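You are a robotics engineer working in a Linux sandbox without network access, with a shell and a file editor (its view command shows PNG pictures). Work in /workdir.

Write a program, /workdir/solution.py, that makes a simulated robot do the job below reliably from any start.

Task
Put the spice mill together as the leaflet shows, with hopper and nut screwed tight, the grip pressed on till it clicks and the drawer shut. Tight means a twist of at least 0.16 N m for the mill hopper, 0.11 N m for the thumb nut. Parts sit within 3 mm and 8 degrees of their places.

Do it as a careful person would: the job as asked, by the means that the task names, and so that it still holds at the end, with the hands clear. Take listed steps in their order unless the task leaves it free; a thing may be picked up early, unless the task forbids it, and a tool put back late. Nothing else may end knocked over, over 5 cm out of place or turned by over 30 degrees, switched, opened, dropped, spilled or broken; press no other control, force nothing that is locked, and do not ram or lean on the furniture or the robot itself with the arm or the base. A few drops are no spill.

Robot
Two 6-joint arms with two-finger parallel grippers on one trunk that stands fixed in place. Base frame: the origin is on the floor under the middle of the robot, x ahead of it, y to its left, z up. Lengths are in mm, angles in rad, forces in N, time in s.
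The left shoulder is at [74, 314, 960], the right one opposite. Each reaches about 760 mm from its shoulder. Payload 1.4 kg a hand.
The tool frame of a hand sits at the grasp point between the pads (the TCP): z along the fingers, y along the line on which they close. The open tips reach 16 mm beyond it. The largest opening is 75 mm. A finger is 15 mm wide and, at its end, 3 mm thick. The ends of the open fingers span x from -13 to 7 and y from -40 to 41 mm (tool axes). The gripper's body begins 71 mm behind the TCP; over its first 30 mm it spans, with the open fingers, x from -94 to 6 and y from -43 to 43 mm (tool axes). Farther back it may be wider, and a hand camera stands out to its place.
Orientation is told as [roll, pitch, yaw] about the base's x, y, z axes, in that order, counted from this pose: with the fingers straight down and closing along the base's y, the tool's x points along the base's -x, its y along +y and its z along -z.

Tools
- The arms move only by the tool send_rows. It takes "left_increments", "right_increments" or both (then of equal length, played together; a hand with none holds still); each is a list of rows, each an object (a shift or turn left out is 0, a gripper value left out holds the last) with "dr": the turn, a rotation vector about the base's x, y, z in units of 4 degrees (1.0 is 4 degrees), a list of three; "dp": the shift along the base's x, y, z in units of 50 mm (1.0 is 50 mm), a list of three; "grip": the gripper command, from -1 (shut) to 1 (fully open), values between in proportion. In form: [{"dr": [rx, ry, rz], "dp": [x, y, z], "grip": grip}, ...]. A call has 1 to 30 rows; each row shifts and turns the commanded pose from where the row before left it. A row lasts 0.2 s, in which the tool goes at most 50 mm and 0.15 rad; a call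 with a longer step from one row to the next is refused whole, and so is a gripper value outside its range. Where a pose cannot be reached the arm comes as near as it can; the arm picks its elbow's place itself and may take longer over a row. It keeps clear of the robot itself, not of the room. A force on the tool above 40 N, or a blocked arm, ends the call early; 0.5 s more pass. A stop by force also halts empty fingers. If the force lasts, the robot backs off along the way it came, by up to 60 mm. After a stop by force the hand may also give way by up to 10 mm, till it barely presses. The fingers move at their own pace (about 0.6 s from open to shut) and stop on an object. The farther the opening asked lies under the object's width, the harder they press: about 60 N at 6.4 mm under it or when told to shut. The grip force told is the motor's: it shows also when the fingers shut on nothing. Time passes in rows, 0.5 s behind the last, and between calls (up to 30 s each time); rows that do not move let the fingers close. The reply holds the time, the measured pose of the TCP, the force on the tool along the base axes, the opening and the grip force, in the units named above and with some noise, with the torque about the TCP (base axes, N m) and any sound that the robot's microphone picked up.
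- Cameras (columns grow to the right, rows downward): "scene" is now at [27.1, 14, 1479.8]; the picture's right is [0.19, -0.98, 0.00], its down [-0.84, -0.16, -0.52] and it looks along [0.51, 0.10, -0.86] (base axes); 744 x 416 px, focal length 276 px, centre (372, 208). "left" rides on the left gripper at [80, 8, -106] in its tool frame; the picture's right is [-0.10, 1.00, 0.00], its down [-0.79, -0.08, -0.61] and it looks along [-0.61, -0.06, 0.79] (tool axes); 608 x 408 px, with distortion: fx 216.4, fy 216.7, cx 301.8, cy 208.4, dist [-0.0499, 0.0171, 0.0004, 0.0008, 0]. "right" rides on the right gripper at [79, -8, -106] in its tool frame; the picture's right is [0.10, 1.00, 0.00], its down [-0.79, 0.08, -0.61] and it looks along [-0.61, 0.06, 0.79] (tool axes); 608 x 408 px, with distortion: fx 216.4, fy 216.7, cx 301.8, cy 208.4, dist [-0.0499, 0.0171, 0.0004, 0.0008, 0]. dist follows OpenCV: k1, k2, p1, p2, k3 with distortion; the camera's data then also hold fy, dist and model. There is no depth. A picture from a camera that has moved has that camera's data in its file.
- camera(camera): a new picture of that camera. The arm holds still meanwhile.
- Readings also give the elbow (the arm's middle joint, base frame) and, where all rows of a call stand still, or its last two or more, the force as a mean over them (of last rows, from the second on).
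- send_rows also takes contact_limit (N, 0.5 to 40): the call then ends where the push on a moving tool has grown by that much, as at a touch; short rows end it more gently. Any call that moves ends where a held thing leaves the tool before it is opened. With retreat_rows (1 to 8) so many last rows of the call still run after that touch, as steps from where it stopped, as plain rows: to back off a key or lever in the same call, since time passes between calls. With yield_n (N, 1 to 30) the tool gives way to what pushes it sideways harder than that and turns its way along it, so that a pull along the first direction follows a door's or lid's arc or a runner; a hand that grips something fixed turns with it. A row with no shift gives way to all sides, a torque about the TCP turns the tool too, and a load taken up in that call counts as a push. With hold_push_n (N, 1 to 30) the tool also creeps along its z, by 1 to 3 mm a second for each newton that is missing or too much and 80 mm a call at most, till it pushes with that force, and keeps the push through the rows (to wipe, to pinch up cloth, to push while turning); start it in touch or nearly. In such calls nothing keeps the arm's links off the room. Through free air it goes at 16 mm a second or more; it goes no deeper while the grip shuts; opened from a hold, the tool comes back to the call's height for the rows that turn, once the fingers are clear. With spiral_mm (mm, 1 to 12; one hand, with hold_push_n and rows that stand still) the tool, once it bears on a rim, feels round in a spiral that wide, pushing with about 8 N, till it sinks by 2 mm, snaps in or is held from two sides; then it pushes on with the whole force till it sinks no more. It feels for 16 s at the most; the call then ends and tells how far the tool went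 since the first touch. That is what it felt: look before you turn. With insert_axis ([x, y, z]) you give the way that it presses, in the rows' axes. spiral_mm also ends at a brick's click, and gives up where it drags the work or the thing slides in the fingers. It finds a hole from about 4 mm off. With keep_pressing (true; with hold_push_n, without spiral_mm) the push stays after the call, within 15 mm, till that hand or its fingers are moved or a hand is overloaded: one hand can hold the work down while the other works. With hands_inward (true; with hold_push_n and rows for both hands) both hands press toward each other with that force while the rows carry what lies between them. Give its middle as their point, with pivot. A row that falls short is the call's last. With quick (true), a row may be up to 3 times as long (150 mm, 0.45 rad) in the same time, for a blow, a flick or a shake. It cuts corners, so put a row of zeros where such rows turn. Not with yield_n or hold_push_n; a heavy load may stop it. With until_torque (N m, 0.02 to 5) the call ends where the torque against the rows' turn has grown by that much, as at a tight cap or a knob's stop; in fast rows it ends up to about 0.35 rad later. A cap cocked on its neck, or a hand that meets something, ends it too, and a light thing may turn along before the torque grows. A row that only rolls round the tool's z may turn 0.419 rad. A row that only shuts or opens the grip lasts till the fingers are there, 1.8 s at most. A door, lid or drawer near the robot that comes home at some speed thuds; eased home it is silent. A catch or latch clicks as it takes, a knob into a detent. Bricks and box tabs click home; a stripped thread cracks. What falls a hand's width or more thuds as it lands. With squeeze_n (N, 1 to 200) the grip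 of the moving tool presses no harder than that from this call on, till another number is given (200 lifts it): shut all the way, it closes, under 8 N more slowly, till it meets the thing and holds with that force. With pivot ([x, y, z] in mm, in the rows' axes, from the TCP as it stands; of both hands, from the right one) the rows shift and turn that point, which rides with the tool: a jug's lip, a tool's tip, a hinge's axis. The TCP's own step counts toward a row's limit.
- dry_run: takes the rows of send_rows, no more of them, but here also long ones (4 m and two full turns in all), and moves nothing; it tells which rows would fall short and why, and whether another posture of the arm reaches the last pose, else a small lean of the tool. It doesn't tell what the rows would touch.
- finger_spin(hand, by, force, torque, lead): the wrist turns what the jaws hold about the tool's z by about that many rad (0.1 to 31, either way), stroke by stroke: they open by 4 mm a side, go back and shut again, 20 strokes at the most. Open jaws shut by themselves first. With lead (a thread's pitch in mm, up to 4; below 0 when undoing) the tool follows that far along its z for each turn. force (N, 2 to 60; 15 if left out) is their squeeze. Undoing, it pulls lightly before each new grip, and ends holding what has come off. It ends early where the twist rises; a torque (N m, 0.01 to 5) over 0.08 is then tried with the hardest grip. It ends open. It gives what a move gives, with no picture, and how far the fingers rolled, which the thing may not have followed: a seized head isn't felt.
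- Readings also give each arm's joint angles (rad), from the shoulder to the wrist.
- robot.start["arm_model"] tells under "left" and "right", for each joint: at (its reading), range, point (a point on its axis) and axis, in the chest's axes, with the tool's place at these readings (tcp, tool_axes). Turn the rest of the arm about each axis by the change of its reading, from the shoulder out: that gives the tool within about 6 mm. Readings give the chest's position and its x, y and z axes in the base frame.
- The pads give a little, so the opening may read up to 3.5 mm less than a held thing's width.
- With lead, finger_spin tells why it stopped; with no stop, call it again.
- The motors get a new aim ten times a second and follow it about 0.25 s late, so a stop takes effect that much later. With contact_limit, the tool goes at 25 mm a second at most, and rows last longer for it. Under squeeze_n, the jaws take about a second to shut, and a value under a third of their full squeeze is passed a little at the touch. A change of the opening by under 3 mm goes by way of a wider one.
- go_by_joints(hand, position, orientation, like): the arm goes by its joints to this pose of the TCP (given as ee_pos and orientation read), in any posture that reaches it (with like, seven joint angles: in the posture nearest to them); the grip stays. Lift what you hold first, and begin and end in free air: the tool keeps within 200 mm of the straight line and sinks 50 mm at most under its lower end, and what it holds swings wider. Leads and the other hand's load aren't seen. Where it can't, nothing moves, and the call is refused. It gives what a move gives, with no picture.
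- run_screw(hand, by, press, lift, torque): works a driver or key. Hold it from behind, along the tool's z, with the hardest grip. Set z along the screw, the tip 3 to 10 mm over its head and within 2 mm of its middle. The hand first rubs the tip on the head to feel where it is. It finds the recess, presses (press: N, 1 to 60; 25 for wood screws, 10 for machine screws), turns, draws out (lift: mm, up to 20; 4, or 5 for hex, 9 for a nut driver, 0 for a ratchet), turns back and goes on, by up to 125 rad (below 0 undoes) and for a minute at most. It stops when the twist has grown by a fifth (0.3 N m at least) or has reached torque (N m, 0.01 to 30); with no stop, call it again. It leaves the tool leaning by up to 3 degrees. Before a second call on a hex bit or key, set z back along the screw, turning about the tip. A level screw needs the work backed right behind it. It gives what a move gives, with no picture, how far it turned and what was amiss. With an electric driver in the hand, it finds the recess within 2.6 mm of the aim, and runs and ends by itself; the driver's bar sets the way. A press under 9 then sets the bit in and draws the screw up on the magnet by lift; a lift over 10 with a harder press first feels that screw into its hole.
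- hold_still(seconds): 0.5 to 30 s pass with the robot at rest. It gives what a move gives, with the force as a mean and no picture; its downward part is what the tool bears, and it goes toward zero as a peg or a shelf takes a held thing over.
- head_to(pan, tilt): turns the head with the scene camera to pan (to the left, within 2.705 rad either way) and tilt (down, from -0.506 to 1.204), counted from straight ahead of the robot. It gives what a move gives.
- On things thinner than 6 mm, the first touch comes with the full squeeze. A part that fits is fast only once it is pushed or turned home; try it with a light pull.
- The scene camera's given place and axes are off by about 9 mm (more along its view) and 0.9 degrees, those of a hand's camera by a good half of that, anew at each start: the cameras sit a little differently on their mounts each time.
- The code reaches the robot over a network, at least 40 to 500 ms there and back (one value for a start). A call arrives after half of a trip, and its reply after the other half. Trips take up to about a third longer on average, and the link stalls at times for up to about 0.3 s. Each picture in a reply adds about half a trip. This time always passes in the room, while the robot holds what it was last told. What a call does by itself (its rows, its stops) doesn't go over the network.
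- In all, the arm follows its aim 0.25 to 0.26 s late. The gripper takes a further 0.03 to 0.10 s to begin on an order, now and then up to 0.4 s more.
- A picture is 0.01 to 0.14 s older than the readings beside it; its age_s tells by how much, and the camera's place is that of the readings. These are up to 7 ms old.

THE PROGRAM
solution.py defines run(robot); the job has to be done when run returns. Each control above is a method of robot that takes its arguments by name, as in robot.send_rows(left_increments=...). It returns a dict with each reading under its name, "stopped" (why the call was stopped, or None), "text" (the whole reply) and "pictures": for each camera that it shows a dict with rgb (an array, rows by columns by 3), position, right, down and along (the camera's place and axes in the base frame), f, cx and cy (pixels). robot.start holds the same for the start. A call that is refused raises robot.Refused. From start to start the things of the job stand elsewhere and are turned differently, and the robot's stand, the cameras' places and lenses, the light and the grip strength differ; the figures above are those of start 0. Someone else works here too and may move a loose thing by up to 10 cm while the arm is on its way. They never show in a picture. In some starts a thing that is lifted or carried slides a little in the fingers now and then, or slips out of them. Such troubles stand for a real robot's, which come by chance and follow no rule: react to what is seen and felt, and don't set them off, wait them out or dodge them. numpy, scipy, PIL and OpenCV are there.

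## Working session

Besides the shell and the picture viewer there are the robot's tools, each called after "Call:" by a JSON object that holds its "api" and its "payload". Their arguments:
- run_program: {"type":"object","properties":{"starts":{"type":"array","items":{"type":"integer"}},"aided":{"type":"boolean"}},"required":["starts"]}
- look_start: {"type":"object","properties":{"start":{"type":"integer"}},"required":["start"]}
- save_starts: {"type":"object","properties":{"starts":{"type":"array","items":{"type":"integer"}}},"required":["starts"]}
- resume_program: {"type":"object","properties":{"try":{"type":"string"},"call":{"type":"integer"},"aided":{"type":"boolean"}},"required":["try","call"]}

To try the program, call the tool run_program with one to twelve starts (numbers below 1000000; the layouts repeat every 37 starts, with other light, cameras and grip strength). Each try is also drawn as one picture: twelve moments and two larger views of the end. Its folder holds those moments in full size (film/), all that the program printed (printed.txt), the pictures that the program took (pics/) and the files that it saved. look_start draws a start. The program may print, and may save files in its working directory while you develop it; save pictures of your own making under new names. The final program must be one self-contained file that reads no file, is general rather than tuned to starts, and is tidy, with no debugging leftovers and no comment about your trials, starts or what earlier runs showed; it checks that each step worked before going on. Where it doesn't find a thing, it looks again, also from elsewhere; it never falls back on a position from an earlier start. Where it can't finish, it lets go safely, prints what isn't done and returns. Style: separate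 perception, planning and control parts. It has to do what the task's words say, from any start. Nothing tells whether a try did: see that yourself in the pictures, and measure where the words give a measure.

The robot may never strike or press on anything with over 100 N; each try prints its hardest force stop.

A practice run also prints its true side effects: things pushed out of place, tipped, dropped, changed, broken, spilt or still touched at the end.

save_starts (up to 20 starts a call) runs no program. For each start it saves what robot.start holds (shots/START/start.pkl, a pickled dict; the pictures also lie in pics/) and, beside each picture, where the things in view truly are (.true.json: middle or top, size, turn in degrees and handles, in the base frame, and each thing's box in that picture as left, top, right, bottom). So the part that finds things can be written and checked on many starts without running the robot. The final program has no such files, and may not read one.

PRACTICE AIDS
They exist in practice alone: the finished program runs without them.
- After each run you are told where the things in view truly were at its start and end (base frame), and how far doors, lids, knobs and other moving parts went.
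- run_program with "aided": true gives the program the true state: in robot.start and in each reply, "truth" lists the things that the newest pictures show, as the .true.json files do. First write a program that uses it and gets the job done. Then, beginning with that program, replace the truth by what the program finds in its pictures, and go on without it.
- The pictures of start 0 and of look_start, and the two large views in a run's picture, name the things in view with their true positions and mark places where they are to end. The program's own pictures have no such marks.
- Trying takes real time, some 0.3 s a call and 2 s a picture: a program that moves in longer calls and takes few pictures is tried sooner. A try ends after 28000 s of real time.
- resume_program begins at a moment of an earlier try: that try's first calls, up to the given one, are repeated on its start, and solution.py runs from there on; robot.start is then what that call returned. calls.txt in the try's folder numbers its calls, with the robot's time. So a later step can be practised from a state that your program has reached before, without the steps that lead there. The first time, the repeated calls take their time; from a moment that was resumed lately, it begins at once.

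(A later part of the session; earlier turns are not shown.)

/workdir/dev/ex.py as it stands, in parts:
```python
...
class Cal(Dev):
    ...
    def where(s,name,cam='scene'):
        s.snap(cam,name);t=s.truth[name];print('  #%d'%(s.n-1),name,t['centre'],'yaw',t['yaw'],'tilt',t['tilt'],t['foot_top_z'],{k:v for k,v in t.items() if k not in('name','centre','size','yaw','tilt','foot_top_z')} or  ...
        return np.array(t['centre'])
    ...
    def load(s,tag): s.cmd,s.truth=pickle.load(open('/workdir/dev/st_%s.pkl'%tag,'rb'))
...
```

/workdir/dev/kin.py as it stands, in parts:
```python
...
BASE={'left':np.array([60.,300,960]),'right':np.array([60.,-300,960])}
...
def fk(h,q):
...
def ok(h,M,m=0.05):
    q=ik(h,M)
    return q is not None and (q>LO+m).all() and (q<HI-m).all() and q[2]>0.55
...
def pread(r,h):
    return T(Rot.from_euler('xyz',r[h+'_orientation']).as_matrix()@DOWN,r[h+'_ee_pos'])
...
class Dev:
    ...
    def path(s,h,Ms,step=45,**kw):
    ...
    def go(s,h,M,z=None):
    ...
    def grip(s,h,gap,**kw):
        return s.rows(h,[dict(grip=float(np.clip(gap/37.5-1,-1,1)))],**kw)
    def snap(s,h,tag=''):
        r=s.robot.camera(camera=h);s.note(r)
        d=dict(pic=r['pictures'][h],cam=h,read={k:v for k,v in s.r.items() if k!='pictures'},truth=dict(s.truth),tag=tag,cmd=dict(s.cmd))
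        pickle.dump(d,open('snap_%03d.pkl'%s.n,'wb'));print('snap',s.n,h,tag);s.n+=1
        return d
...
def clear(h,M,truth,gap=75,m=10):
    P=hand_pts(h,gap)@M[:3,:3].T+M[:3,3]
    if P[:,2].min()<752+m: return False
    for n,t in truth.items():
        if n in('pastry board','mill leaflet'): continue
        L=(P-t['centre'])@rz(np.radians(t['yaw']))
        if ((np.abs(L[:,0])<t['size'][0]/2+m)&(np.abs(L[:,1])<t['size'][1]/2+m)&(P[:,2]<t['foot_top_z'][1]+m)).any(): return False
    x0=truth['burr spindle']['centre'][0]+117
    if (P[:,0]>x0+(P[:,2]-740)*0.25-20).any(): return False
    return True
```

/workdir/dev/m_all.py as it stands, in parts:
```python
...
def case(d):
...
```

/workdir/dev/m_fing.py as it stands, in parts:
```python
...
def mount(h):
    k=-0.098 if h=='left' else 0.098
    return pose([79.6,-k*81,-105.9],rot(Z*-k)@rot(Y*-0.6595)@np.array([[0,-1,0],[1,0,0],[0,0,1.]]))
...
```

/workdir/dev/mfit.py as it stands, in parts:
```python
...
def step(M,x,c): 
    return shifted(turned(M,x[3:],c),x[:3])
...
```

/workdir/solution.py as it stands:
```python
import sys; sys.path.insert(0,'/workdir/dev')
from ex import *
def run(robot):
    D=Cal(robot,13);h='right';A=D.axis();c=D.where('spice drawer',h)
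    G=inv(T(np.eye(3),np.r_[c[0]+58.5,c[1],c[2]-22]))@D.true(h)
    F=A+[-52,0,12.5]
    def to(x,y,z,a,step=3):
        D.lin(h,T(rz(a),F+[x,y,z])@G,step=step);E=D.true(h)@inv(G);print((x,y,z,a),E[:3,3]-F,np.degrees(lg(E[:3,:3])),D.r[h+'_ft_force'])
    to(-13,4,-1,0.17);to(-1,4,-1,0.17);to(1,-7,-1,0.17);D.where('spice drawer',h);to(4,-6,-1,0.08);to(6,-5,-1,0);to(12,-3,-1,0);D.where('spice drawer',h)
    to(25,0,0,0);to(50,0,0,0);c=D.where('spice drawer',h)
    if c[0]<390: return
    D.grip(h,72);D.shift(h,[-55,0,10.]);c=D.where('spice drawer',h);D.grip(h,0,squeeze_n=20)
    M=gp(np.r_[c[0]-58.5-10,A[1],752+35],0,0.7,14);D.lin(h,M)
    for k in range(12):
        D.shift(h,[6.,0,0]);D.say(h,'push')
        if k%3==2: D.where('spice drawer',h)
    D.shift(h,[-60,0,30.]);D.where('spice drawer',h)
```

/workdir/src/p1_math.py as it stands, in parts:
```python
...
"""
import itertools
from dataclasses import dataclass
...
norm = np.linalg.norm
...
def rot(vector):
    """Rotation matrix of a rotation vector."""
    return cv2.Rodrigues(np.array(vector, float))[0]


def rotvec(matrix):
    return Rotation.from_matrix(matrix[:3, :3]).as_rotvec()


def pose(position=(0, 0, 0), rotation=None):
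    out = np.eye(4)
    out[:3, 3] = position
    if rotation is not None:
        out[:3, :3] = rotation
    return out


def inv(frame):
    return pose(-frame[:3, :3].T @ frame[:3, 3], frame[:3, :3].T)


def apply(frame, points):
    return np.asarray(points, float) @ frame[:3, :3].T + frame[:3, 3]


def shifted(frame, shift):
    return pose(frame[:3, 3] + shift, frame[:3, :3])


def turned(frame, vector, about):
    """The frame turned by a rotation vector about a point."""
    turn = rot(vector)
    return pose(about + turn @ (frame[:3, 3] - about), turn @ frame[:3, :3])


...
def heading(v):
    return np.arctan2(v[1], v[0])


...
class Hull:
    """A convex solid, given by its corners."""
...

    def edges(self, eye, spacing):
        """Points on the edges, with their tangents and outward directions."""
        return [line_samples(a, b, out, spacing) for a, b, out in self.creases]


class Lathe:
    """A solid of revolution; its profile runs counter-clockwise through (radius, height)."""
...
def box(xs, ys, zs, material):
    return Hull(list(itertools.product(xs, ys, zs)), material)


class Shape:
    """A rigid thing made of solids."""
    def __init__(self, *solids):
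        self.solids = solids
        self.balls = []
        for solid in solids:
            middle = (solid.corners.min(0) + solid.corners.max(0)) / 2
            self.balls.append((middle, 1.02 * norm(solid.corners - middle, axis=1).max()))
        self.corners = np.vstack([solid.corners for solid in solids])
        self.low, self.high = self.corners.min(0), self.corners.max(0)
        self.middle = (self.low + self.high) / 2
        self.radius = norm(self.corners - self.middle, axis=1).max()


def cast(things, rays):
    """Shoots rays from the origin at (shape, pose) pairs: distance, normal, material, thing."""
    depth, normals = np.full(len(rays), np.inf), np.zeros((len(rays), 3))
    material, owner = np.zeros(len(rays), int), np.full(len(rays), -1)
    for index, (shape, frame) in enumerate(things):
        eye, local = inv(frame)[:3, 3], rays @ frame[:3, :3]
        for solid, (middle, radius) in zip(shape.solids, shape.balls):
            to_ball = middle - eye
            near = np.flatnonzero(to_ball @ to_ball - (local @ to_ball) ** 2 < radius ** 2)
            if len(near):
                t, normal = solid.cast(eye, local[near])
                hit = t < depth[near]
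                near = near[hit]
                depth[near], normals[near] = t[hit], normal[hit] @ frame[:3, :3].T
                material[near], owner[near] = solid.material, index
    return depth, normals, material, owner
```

View /workdir/start0/pics/000_scene.png

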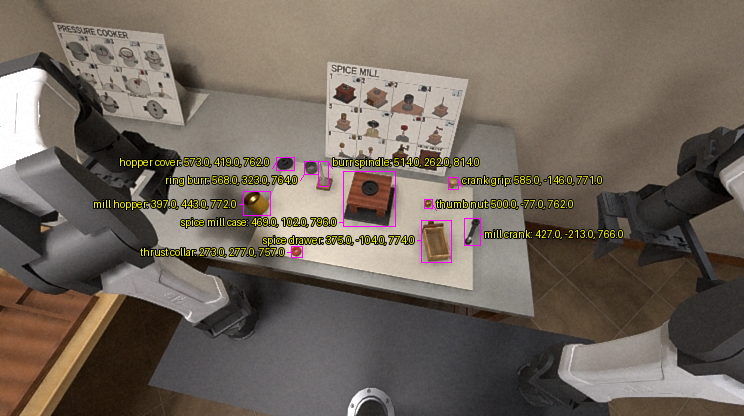

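```bash
cd /workdir; python3 - <<'E'
import re
s=open('src/p1_math.py').read()
s=s.replace('''def pose(position=(0, 0, 0), rotation=None):
    out = np.eye(4)
    out[:3, 3] = position
    if rotation is not None:
        out[:3, :3] = rotation
    return out
''','''def about(axis, angles):
    """Rotation matrices about the x, y or z axis (0, 1 or 2), one for each angle."""
    i, j = (axis + 1) % 3, (axis + 2) % 3
    out = np.zeros(np.shape(angles) + (3, 3))
    out[..., axis, axis] = 1
    out[..., i, i] = out[..., j, j] = np.cos(angles)
    out[..., j, i] = np.sin(angles)
    out[..., i, j] = -out[..., j, i]
    return out


def pose(position=(0, 0, 0), rotation=np.eye(3)):
    out = np.zeros(np.broadcast_shapes(np.shape(position)[:-1], rotation.shape[:-2]) + (4, 4))
    out[..., :3, :3], out[..., :3, 3], out[..., 3, 3] = rotation, position, 1
    return out


def spun(angles):
    return pose(rotation=about(2, angles))
''')
s=s.replace('''    return np.asarray(points, float) @ frame[:3, :3].T + frame[:3, 3]
''','''    """Points taken out of a frame, or out of each of a stack of frames."""
    origin = frame[:3, 3] if frame.ndim == 2 else frame[..., None, :3, 3]
    return np.asarray(points, float) @ frame[..., :3, :3].swapaxes(-1, -2) + origin
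''')
s=s.replace('''    return pose(frame[:3, 3] + shift, frame[:3, :3])
''','''    return pose(frame[..., :3, 3] + shift, frame[..., :3, :3])
''')
s=s.replace('''def turned(frame, vector, about):
    """The frame turned by a rotation vector about a point."""
    turn = rot(vector)
    return pose(about + turn @ (frame[:3, 3] - about), turn @ frame[:3, :3])
''','''def turned(frame, vector, centre):
    """The frame turned by a rotation vector about a point."""
    turn = rot(vector)
    return pose(centre + turn @ (frame[:3, 3] - centre), turn @ frame[:3, :3])


def stepped(frame, step, centre):
    """The frame after a step: a shift and a turn about a point, as six numbers."""
    return shifted(turned(frame, step[3:], centre), step[:3])


def step_between(a, b, centre):
    """The step that takes frame a to frame b."""
    motion = b @ inv(a)
    return np.r_[apply(motion, centre) - centre, rotvec(motion)]
''')
s=s.replace('''    def edges(self, eye, spacing):
        """Points on the edges''','''    def distance(self, points):
        return (points @ self.planes[:, :3].T + self.planes[:, 3]).max(1)

    def edges(self, eye, spacing):
        """Points on the edges''')
s=s.replace('''    def edges(self, eye, spacing):
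        eye, found = apply(inv(self.place), eye), []''','''    def distance(self, points):
        points = apply(inv(self.place), points)
        flat = np.c_[np.hypot(points[:, 0], points[:, 1]), points[:, 2]][:, None] - self.a
        along = self.b - self.a
        share = np.clip((flat * along).sum(2) / (along ** 2).sum(1), 0, 1)
        gaps = norm(flat - share[..., None] * along, axis=2).min(1)
        with np.errstate(all="ignore"):
            crossing = flat[..., 1] / along[:, 1]
            crossed = (crossing >= 0) & (crossing < 1) & (crossing * along[:, 0] > flat[..., 0])
        return np.where(crossed.sum(1) % 2, -gaps, gaps)

    def edges(self, eye, spacing):
        eye, found = apply(inv(self.place), eye), []''')
s=s.replace('''        self.radius = norm(self.corners - self.middle, axis=1).max()
''','''        self.radius = norm(self.corners - self.middle, axis=1).max()
        self.materials = sorted({solid.material for solid in solids})

    def distance(self, points, within):
        """How far the points lie outside; exact only where that is less than `within`."""
        out = np.full(len(points), np.inf)
        within = np.broadcast_to(within, out.shape)
        for solid in self.solids:
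            beyond = np.maximum(solid.corners.min(0) - points, points - solid.corners.max(0))
            near = np.flatnonzero(beyond.max(1) < within)
            if len(near):
                out[near] = np.minimum(out[near], solid.distance(points[near]))
        return out

    def skin(self, spacing):
        """Points spread along the edges of the solids."""
        return np.vstack([edge[0] for solid in self.solids
                          for edge in solid.edges(1e4 * X, spacing)] + [self.corners])
''')
open('src/p1_math.py','w').write(s)
E
cat > src/p2_models.py <<'E'


# ======================================================================================
# Models of the things and of the robot
# ======================================================================================

TABLE_TOP, BOARD_TOP = 740.0, 752.0
UNKNOWN, CREAM, SLATE, BLACK, REDWOOD, BEECH, BRASS, RED, IRON, STEEL = range(10)

BOARD = Shape(box((-170, 170), (-320, 320), (-12, 0), CREAM))
BLOCK = Shape(box((-22.2, 22.2), (-22.2, 22.2), (0, 14), BEECH))
BLOCK_ON_BOARD = pose([90, 160, 0])
LEAFLET = Shape(Hull([[x + 0.25 * z, y, z] for x in (200, 400) for y in (-250, 250)
                      for z in (-12, 280)], UNKNOWN))

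# The case stands on its origin, under the mill's axis; the drawer goes in along its y.
CASE = Shape(box((-69.6, 69.6), (-74.6, 64.6), (0.8, 12.1), BLACK),
             box((-52, -29.4), (-52, 52), (12.1, 66.5), REDWOOD),
             box((29.4, 52), (-52, 52), (12.1, 66.5), REDWOOD),
             box((-29.4, 29.4), (-52, 52), (52, 66.5), REDWOOD),
             box((-29.4, 29.4), (39, 52), (12.1, 52), REDWOOD),
             box((-58, 58), (-58, 58), (66.5, 76.2), REDWOOD),
             Lathe([(3.4, 76.2), (24.75, 76.2), (24.75, 88), (21.75, 88), (21.75, 76.5),
                    (3.4, 76.5)], BLACK))
DRAWER = Shape(box((-28.2, -24.2), (0, 88), (0, 38.5), BEECH),
               box((24.2, 28.2), (0, 88), (0, 38.5), BEECH),
               box((-24.2, 24.2), (0, 4), (0, 38.5), BEECH),
               box((-24.2, 24.2), (84, 88), (0, 38.5), BEECH),
               box((-24.2, 24.2), (4, 84), (0, 4), BEECH),
               box((-29, 29), (-8, 0), (0, 44), REDWOOD),
               Lathe([(0, 0), (4, 0), (4, 8), (9, 11), (9, 17), (6, 21), (0, 21)], BRASS,
                     pose([0, -8, 22.6], about(0, np.pi / 2))))
RING = Shape(Lathe([(14.2, 0), (21, 0), (21, 24), (17.4, 24)], IRON))
SPINDLE = Shape(Lathe([(0, 0), (3, 0), (3, 8), (14, 8), (14, 11.8), (7.1, 27.7), (5.08, 27.7),
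                       (5.08, 88.3), (3.7, 88.3), (3.7, 102), (2.9, 102), (2.9, 113), (0, 113)],
                      STEEL))
HOPPER = Shape(Lathe([(25, 0), (29, 0), (29, 50), (26, 50), (26, 31), (18, 25), (18, 11.5),
                      (25, 11.5)], BRASS))
COVER = Shape(Lathe([(5.5, 0), (25, 0), (25, 4), (29, 4), (29, 7.7), (10.65, 10.2), (10.65, 21),
                     (5.5, 21)], BLACK))
COLLAR = Shape(Lathe([(5.45, 0), (14.7, 0), (14.7, 10.8), (5.45, 10.8)], RED))
CRANK_REACH = 70.0
CRANK = Shape(Lathe([(4, 0), (11, 0), (11, 14), (4, 14)], BLACK),
              box((9, 62), (-5.6, 5.6), (0.8, 9.3), BLACK),
              Lathe([(0, 0.3), (10, 0.3), (10, 10.2), (0, 10.2)], BLACK, pose(CRANK_REACH * X)),
              Lathe([(0, 10.2), (3.9, 10.2), (3.9, 27.5), (0, 27.5)], STEEL, pose(CRANK_REACH * X)))
NUT = Shape(Lathe([(3.5, 0), (11.6, 0), (11.6, 13), (8.9, 18), (0, 21), (0, 10), (3.5, 10)], BRASS))
GRIP = Shape(Lathe([(4, 0), (8.9, 0), (8.9, 20), (14, 24), (14, 34), (8.3, 39), (0, 39), (0, 18),
                    (4, 18)], BEECH))

# A finger's outline at five heights: z, x of its front, x of its back, inner face, thickness.
FINGER = [(16, 5.7, -4.3, 0, 3), (6, 5.7, -13.5, -0.2, 4.55), (-16, 7.9, -32.3, 0.8, 7.4),
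          (-44, 6.3, -58.2, 2.7, 21.1), (-60, 6, -94, 2.7, 24)]
# Balls (x, y, z, radius) that cover one finger, from its inner face, and the rest of the hand.
FINGER_BALLS = np.array([
    (-2.5, 1.5, 14, 2), (4, 1.5, 14, 2), (-11, 2, 6, 2.5), (-4, 2, 6, 2.5), (3.5, 2, 6, 2.5),
    (-20, 3, -5, 3), (-8, 3, -5, 3), (4, 3, -5, 3), (-29, 4, -16, 4), (-12, 4, -16, 4),
    (4, 4, -16, 4), (-41, 6, -30, 5), (-20, 7, -30, 6), (0, 8, -30, 7), (-54, 7, -44, 6),
    (-28, 10, -44, 9), (-4, 12, -44, 11), (-86, 6, -60, 10), (-60, 10, -60, 12),
    (-32, 12, -60, 14), (-8, 14, -60, 14)])
HAND_BALLS = np.array(
    [(x, y, -92, 23) for x in (-72, -44, -16) for y in (-22, 22)]
    + [(-44, 0, -125, 42), (-44, 0, -166, 42), (25, 0, -125, 18), (55, 0, -128, 18)]
    + [(x, y, z, 16) for x, z in ((79, -121), (94, -109)) for y in (-15, 15)])


@functools.cache
def fingers(gap, levels=4, spare=0):
    """Both fingers in the tool frame, optionally grown by a spare margin."""
    solids = []
    for side in (-1, 1):
        outlines = [[(x, side * (gap / 2 + y), z + spare)
                     for x, y in ((front + spare, inner - spare), (back - spare, inner - spare),
                                  (front + spare, thick + spare), (back - spare, 3 + spare))]
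                    for z, front, back, inner, thick in FINGER[:levels]]
        solids += [Hull(a + b, BLACK) for a, b in zip(outlines, outlines[1:])]
    return Shape(*solids)


@functools.cache
def hand_shape(gap):
    """All that the hand may hide from its own camera."""
    return Shape(*fingers(gap, 5, 0.7).solids, box((-96, 8), (-55, 55), (-170, -58), BLACK))


def hand_balls(gap):
    finger = FINGER_BALLS + [0, gap / 2, 0, 0]
    return np.vstack([finger, finger * [1, -1, 1, 1], HAND_BALLS])


DOWN = np.diag([-1.0, 1, -1])
SHOULDER, UPPER_ARM, FOREARM, WRIST_LINK = 20.0, 264.0, np.array([245.0, 0, 60]), 74.0
WRIST_TO_TCP = np.array([44, 0, 166.27])
JOINT_LOW = np.array([-2.5, -1.536, 0.5, -1.536, -1.536, -2.059])
JOINT_HIGH = np.array([2.5, 2.059, 3.054, 1.536, 1.536, 2.059])


def tool(position, yaw=0.0, pitch=0.0, roll=0.0):
    """Tool poses; with pitch the fingers lean from straight down toward the heading yaw."""
    return pose(position, about(2, yaw) @ about(1, -np.asarray(pitch)) @ about(0, roll) @ DOWN)


class Kinematics:
    """One arm as it is read, and the errors by which it truly lies elsewhere."""

    # Spread of the errors: six joint offsets, and the shoulder's sag under the arm's weight.
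    SPREAD = np.array([0.05] * 6 + [0.008])
    USUAL = np.array([0.0] * 6 + [0.012])

    def __init__(self, base, given_mount):
        self.base, self.given_mount = base, given_mount
        self.mount, self.errors = given_mount, self.USUAL.copy()

    def chain(self, q):
        """Tool poses and the places of elbow and wrist motor, for stacks of joint angles."""
        pan, shoulder, elbow, bend, tilt, roll = np.moveaxis(q, -1, 0)
        plane = about(2, pan)
        at_elbow = self.base + plane @ X * SHOULDER + plane @ about(1, shoulder) @ Z * UPPER_ARM
        at_motor = at_elbow + plane @ about(1, shoulder + elbow - np.pi / 2) @ FOREARM
        link = plane @ about(1, shoulder + elbow + bend - np.pi)
        rotation = link @ about(0, tilt) @ about(2, roll) @ DOWN
        position = at_motor - link @ Z * WRIST_LINK + rotation @ WRIST_TO_TCP
        return pose(position, rotation), at_elbow, at_motor

    def forward(self, q):
        return self.chain(q)[0]

    def inverse(self, frames):
        """Joint angles for stacks of tool poses; NaN where the arm is too short."""
        rotation = frames[..., :3, :3]
        wrist = frames[..., :3, 3] - rotation @ WRIST_TO_TCP - self.base
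        pan = np.arctan2(wrist[..., 1], wrist[..., 0])
        rest = about(2, -pan) @ rotation @ DOWN
        lean = np.arctan2(rest[..., 0, 2], rest[..., 2, 2])
        tilt = -np.arcsin(np.clip(rest[..., 1, 2], -1, 1))
        roll = np.arctan2(rest[..., 1, 0], rest[..., 1, 1])
        out = np.hypot(wrist[..., 0], wrist[..., 1]) + WRIST_LINK * np.sin(lean) - SHOULDER
        up = wrist[..., 2] + WRIST_LINK * np.cos(lean)
        fore = norm(FOREARM)
        with np.errstate(invalid="ignore"):
            fold = np.arccos((out ** 2 + up ** 2 - UPPER_ARM ** 2 - fore ** 2) / (2 * UPPER_ARM * fore))
        shoulder = np.arctan2(out, up) - np.arctan2(fore * np.sin(fold), UPPER_ARM + fore * np.cos(fold))
        elbow = fold + np.arctan2(FOREARM[2], FOREARM[0])
        return np.stack([pan, shoulder, elbow, lean + np.pi - shoulder - elbow, tilt, roll], -1)

    def deviation(self, q, errors=None):
        errors = self.errors if errors is None else errors
        return errors[:6] + errors[6] * np.sin(q[..., 1:2]) * np.eye(6)[1]

    def true_pose(self, read, errors=None):
        q = self.inverse(read)
        return self.forward(q + self.deviation(q, errors))

    def aim_for(self, true):
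        """The pose to command so that the tool truly comes to this one."""
        q = self.inverse(true)
        return self.forward(q - self.deviation(q))

    def slack(self, q):
        """How far true joint angles are from the nearest limit; negative beyond it."""
        read = q - self.deviation(q)
        slack = np.minimum(np.minimum(read - JOINT_LOW, JOINT_HIGH - read).min(-1), q[..., 2] - 0.45)
        return np.nan_to_num(slack, nan=-1.0)

    def balls(self, q, gap):
        """Centres and radii of the balls that cover hand and forearm."""
        frames, elbow, motor = self.chain(q)
        hand = hand_balls(gap)
        arm = np.stack([elbow + share * (motor - elbow) for share in (0, 0.3, 0.55, 0.8, 1)], -2)
        return (np.concatenate([apply(frames, hand[:, :3]), arm], -2), np.r_[hand[:, 3], [48] * 5])
E
sed -i 's/^import itertools/import copy\nimport functools\nimport itertools/' src/p1_math.py
cat > build.py <<'E'
import glob,sys,re
def text(final=False,upto=99):
    out=''
    for f in sorted(glob.glob('/workdir/src/p[0-9]_*.py')):
        if int(f.split('/')[-1][1])<=upto: out+=open(f).read()
    if final: out=''.join(l for l in out.splitlines(True) if not l.rstrip().endswith('#dev'))
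    return out
if __name__=='__main__':
    open('/workdir/dev/lib.py','w').write(text())
    if len(sys.argv)>1: open('/workdir/solution.py','w').write(text(sys.argv[1]=='final'))
E
python3 build.py; cd dev; OMP_NUM_THREADS=1 python3 - <<'E'
from lib import *
import kin,time
K=Kinematics(np.array([60,300,960.]),np.eye(4))
q=np.random.uniform(JOINT_LOW*.5+[0,.5,.5,0,0,0],JOINT_HIGH*.5,(5000,6))
t=time.time();F=K.forward(q);q2=K.inverse(F);print(time.time()-t,np.nanmedian(np.abs(q-q2).max(1)),np.mean(np.abs(q-q2).max(1)<1e-6),np.abs(F[7]-kin.fk('left',q[7])).max())
print(np.abs(tool([1,2,3],.3,.5,.1)-kin.tool([1,2,3],.3,.5,.1)).max(),tool(np.zeros((4,3)),np.zeros(4),0.3).shape)
print(HOPPER.distance(np.array([[0,0,0],[27,0,40.],[35,0,20],[0,27,60]]),30),K.balls(q[:3],50)[0].shape,len(DRAWER.skin(10)))
E
python3 -c "
import pickle;d=pickle.load(open('/workdir/shots/0/start.pkl','rb'));print([k for k in d]);print(d['chest position'],d['chest axes']);print({k:v for k,v in d['pictures']['left'].items() if k!='rgb'})"; head -c 700 /workdir/shots/0/pics/000_scene.true.json
```

```text
0.00841069221496582 6.661338147750939e-16 0.9972 1.1368683772161603e-13
2.220446049250313e-16 (4, 4, 4)
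[-21.36000936  -1.           6.          10.        ] (3, 61, 3) 490
['stopped', 'text', 'time', 'left_ee_pos', 'left_orientation', 'left_ft_force', 'left_torque', 'left_finger_gap', 'left_grip_force', 'left_joint angles', 'left_elbow', 'right_ee_pos', 'right_orientation', 'right_ft_force', 'right_torque', 'right_finger_gap', 'right_grip_force', 'right_joint angles', 'right_elbow', 'chest position', 'chest axes', 'head pan, tilt', 'pictures', 'arm_model']
[0.1, 0.0, 959.9] [[1.0, 0.0, 0.0], [0.0, 1.0, 0.0], [0.0, 0.0, 1.0]]
{'position': array([ 141.4,  506. , 1135.3]), 'right': array([0.0935, 0.9956, 0.0149]), 'down': array([ 0.7894, -0.0833,  0.6081]), 'along': array([ 0.6066, -0.0451, -0.7937]), 'f': 216.4, 'cx': 301.8, 'cy': 208.4, 'fy': 216.7, 'dist': array([-0.0499,  0.0171,  0.0004,  0.0008,  0.    ]), 'model': 'radial', 'age_s': 0.046}
{"time_s": 0.0, "things": [{"name": "spice mill case", "centre": [469.0, 102.0, 796.0], "size": [140.0, 140.0, 88.0], "yaw": -90.0, "tilt": 0, "foot_top_z": [752.0, 840.0], "box": [343, 171, 395, 226]}, {"name": "spice drawer", "centre": [375.0, -104.0, 774.0], "size": [58.0, 117.0, 44.0], "yaw": 106.0, "tilt": 0, "foot_top_z": [752.0, 796.0], "box": [421, 220, 451, 262]}, {"name": "ring burr", "centre": [568.0, 323.0, 764.0], "size": [42.0, 42.0, 24.0], "yaw": 32.0, "tilt": 0, "foot_top_z": [752.0, 776.0], "box": [304, 161, 318, 174]}, {"name": "burr spindle", "centre": [514.0, 262.0, 814.0], "size": [28.0, 28.0, 113.0], "yaw": -90.0, "tilt": 0, "foot_top_z": [758.0, 871.0], "box": [318, 16
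```

```bash
cd /workdir; cat > dev/collect.py <<'E'
import sys; sys.path.insert(0,'/workdir/dev')
from lib import *
import kin
def survey(K,case,truth,h,count=5):
    mid=apply(case,CASE.middle);rad=heading(mid-K.base)
    d,az,el,side,roll=[g.ravel() for g in np.meshgrid((230,290,350),np.arange(-1.2,1.3,0.3),(0.6,0.85,1.1),(-0.3,0,0.3),(-0.2,0,0.2))]
    az=az+rad
    eye=mid+d[:,None]*np.c_[-np.cos(az)*np.cos(el),-np.sin(az)*np.cos(el),np.sin(el)]
    F=tool(np.zeros(3),az+side,np.pi/2-el-0.25,roll);F[:,:3,3]=eye-F[:,:3,:3]@K.mount[:3,3]
    q=K.inverse(F);ok=(K.slack(q)>0.12)
    B,r=K.balls(np.nan_to_num(q),75)
    ok&=((B[...,2]-r).min(1)>915)&((B[...,0]+r-0.25*(B[...,2]-740)).max(1)<mid[0]+155-35)&((B[:,:52,0]-r[:52]).min(1)>120)
    F,q=F[ok],q[ok];J=[]
    for e in np.eye(7)*1e-4:
        G=K.forward(q+K.deviation(q,e));M=G@np.linalg.inv(F)
        J.append(np.c_[apply(M,mid[None])[:,0]-mid,Rotation.from_matrix(M[:,:3,:3]).as_rotvec()/0.005]/1e-4)
    J=np.stack(J,-1)*K.SPREAD;C=np.zeros((len(J),6,3));C[:,0,0]=C[:,1,1]=10;C[:,5,2]=4;J=np.concatenate([J,C],-1)
    H=J.swapaxes(1,2)@J;A=np.eye(10);out=[]
    for k in range(count):
        i=np.argmax(np.linalg.slogdet(A+H)[1]) if k else np.argmin(norm(np.c_[(d-290)/200,az-rad,el-0.85,side,roll][ok],axis=1))
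        A=A+H[i];out.append(i)
    rest=out[1:];rest.sort(key=lambda i:q[i,5])
    print(h,len(F),np.degrees(np.sqrt(np.diag(np.linalg.inv(A)))[:7]*K.SPREAD).round(2))
    return F[[out[0]]+rest]
def run(robot):
    D=kin.Dev(robot)
    for h,s in(('left',1),('right',-1)): D.go(h,kin.tool([220,500*s,1010]))
    D.snap('scene','scene')
    t=D.truth['spice mill case'];case=pose(np.r_[t['centre'][:2],752],about(2,np.radians(t['yaw'])))
    for h,s in(('left',1),('right',-1)):
        K=Kinematics(kin.BASE[h],inv(kin.pread(robot.start,h))@pose(robot.start['pictures'][h]['position'],np.array([robot.start['pictures'][h][k] for k in('right','down','along')]).T))
        for F,g in zip(survey(K,case,D.truth,h),(75,50,25,8,75)):
            D.grip(h,g);D.go(h,F,z=960);D.snap(h,'case')
        for n,t in list(D.truth.items()):
            c=np.array(t['centre'])
            if n in('pastry board','mill leaflet','spice mill case') or 'size' not in t or (c[1]>case[1,3])!=(s>0) or abs(c[1])>650: continue
            rad=heading(c-K.base)
            for p,up in itertools.product((0.55,0.7,0.85),(90,120,150,180)):
                M=kin.tool(c+[0,0,up],rad,p)
                if kin.ok(h,M) and kin.clear(h,M,D.truth,m=40) and kin.clear(h,shifted(M,[0,0,-30]),D.truth,m=10):
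                    D.go(h,M,z=950);D.snap(h,n);break
        D.go(h,kin.tool([220,500*s,1010]),z=960)
E
cat > solution.py <<'E'
import sys; sys.path.insert(0,'/workdir/dev')
from collect import run
E
cd dev; OMP_NUM_THREADS=1 python3 - <<'E'
from collect import *
from m_fing import mount
np.set_printoptions(precision=2,suppress=True,linewidth=170)
for c in ([469,102],[575,-4],[365,-126],[438,207]):
  for h in('left','right'):
    K=Kinematics(kin.BASE[h],mount(h));F=survey(K,pose(c+[752]),None,h);print(np.c_[F[:,:3,3],np.degrees(K.inverse(F))].round(0)) if c[0]==469 else 0
E
```

```text
left 319 [0.82 0.34 0.43 0.24 0.09 0.15 0.18]
[[401. 122. 956. -28.  10. 101.  42.   1.   1.]
 [489. 205. 936.  -2.  42.  60.  80. -43. -81.]
 [283. 117. 970. -29. -22. 131.  32. -21. -11.]
 [376. -50. 967. -57.  42.  53.  78.  41.  80.]
 [294. 124. 967. -53.   7. 103.  74.  42.  84.]]
right 177 [0.74 0.43 0.56 0.3  0.11 0.15 0.22]
[[412.  52. 956.  45.  36.  64.  53.  -0.  -1.]
 [311.  18. 967.  63.  29.  74.  75. -43. -74.]
 [383. -57. 967.  45.   6. 108.  29. -23. -14.]
 [328. -26. 970.  34.  10. 101.  45.  36.  41.]
 [495. -60. 970.  20.  49.  41.  78.  41.  59.]]
left 143 [0.72 0.46 0.59 0.32 0.11 0.15 0.23]
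right 157 [0.72 0.46 0.61 0.32 0.11 0.15 0.23]
left 180 [0.77 0.42 0.53 0.28 0.11 0.18 0.2 ]
right 330 [0.9  0.23 0.24 0.17 0.1  0.18 0.15]
left 374 [0.87 0.26 0.3  0.2  0.1  0.16 0.15]
right 86 [0.7  0.45 0.61 0.32 0.12 0.18 0.24]
```

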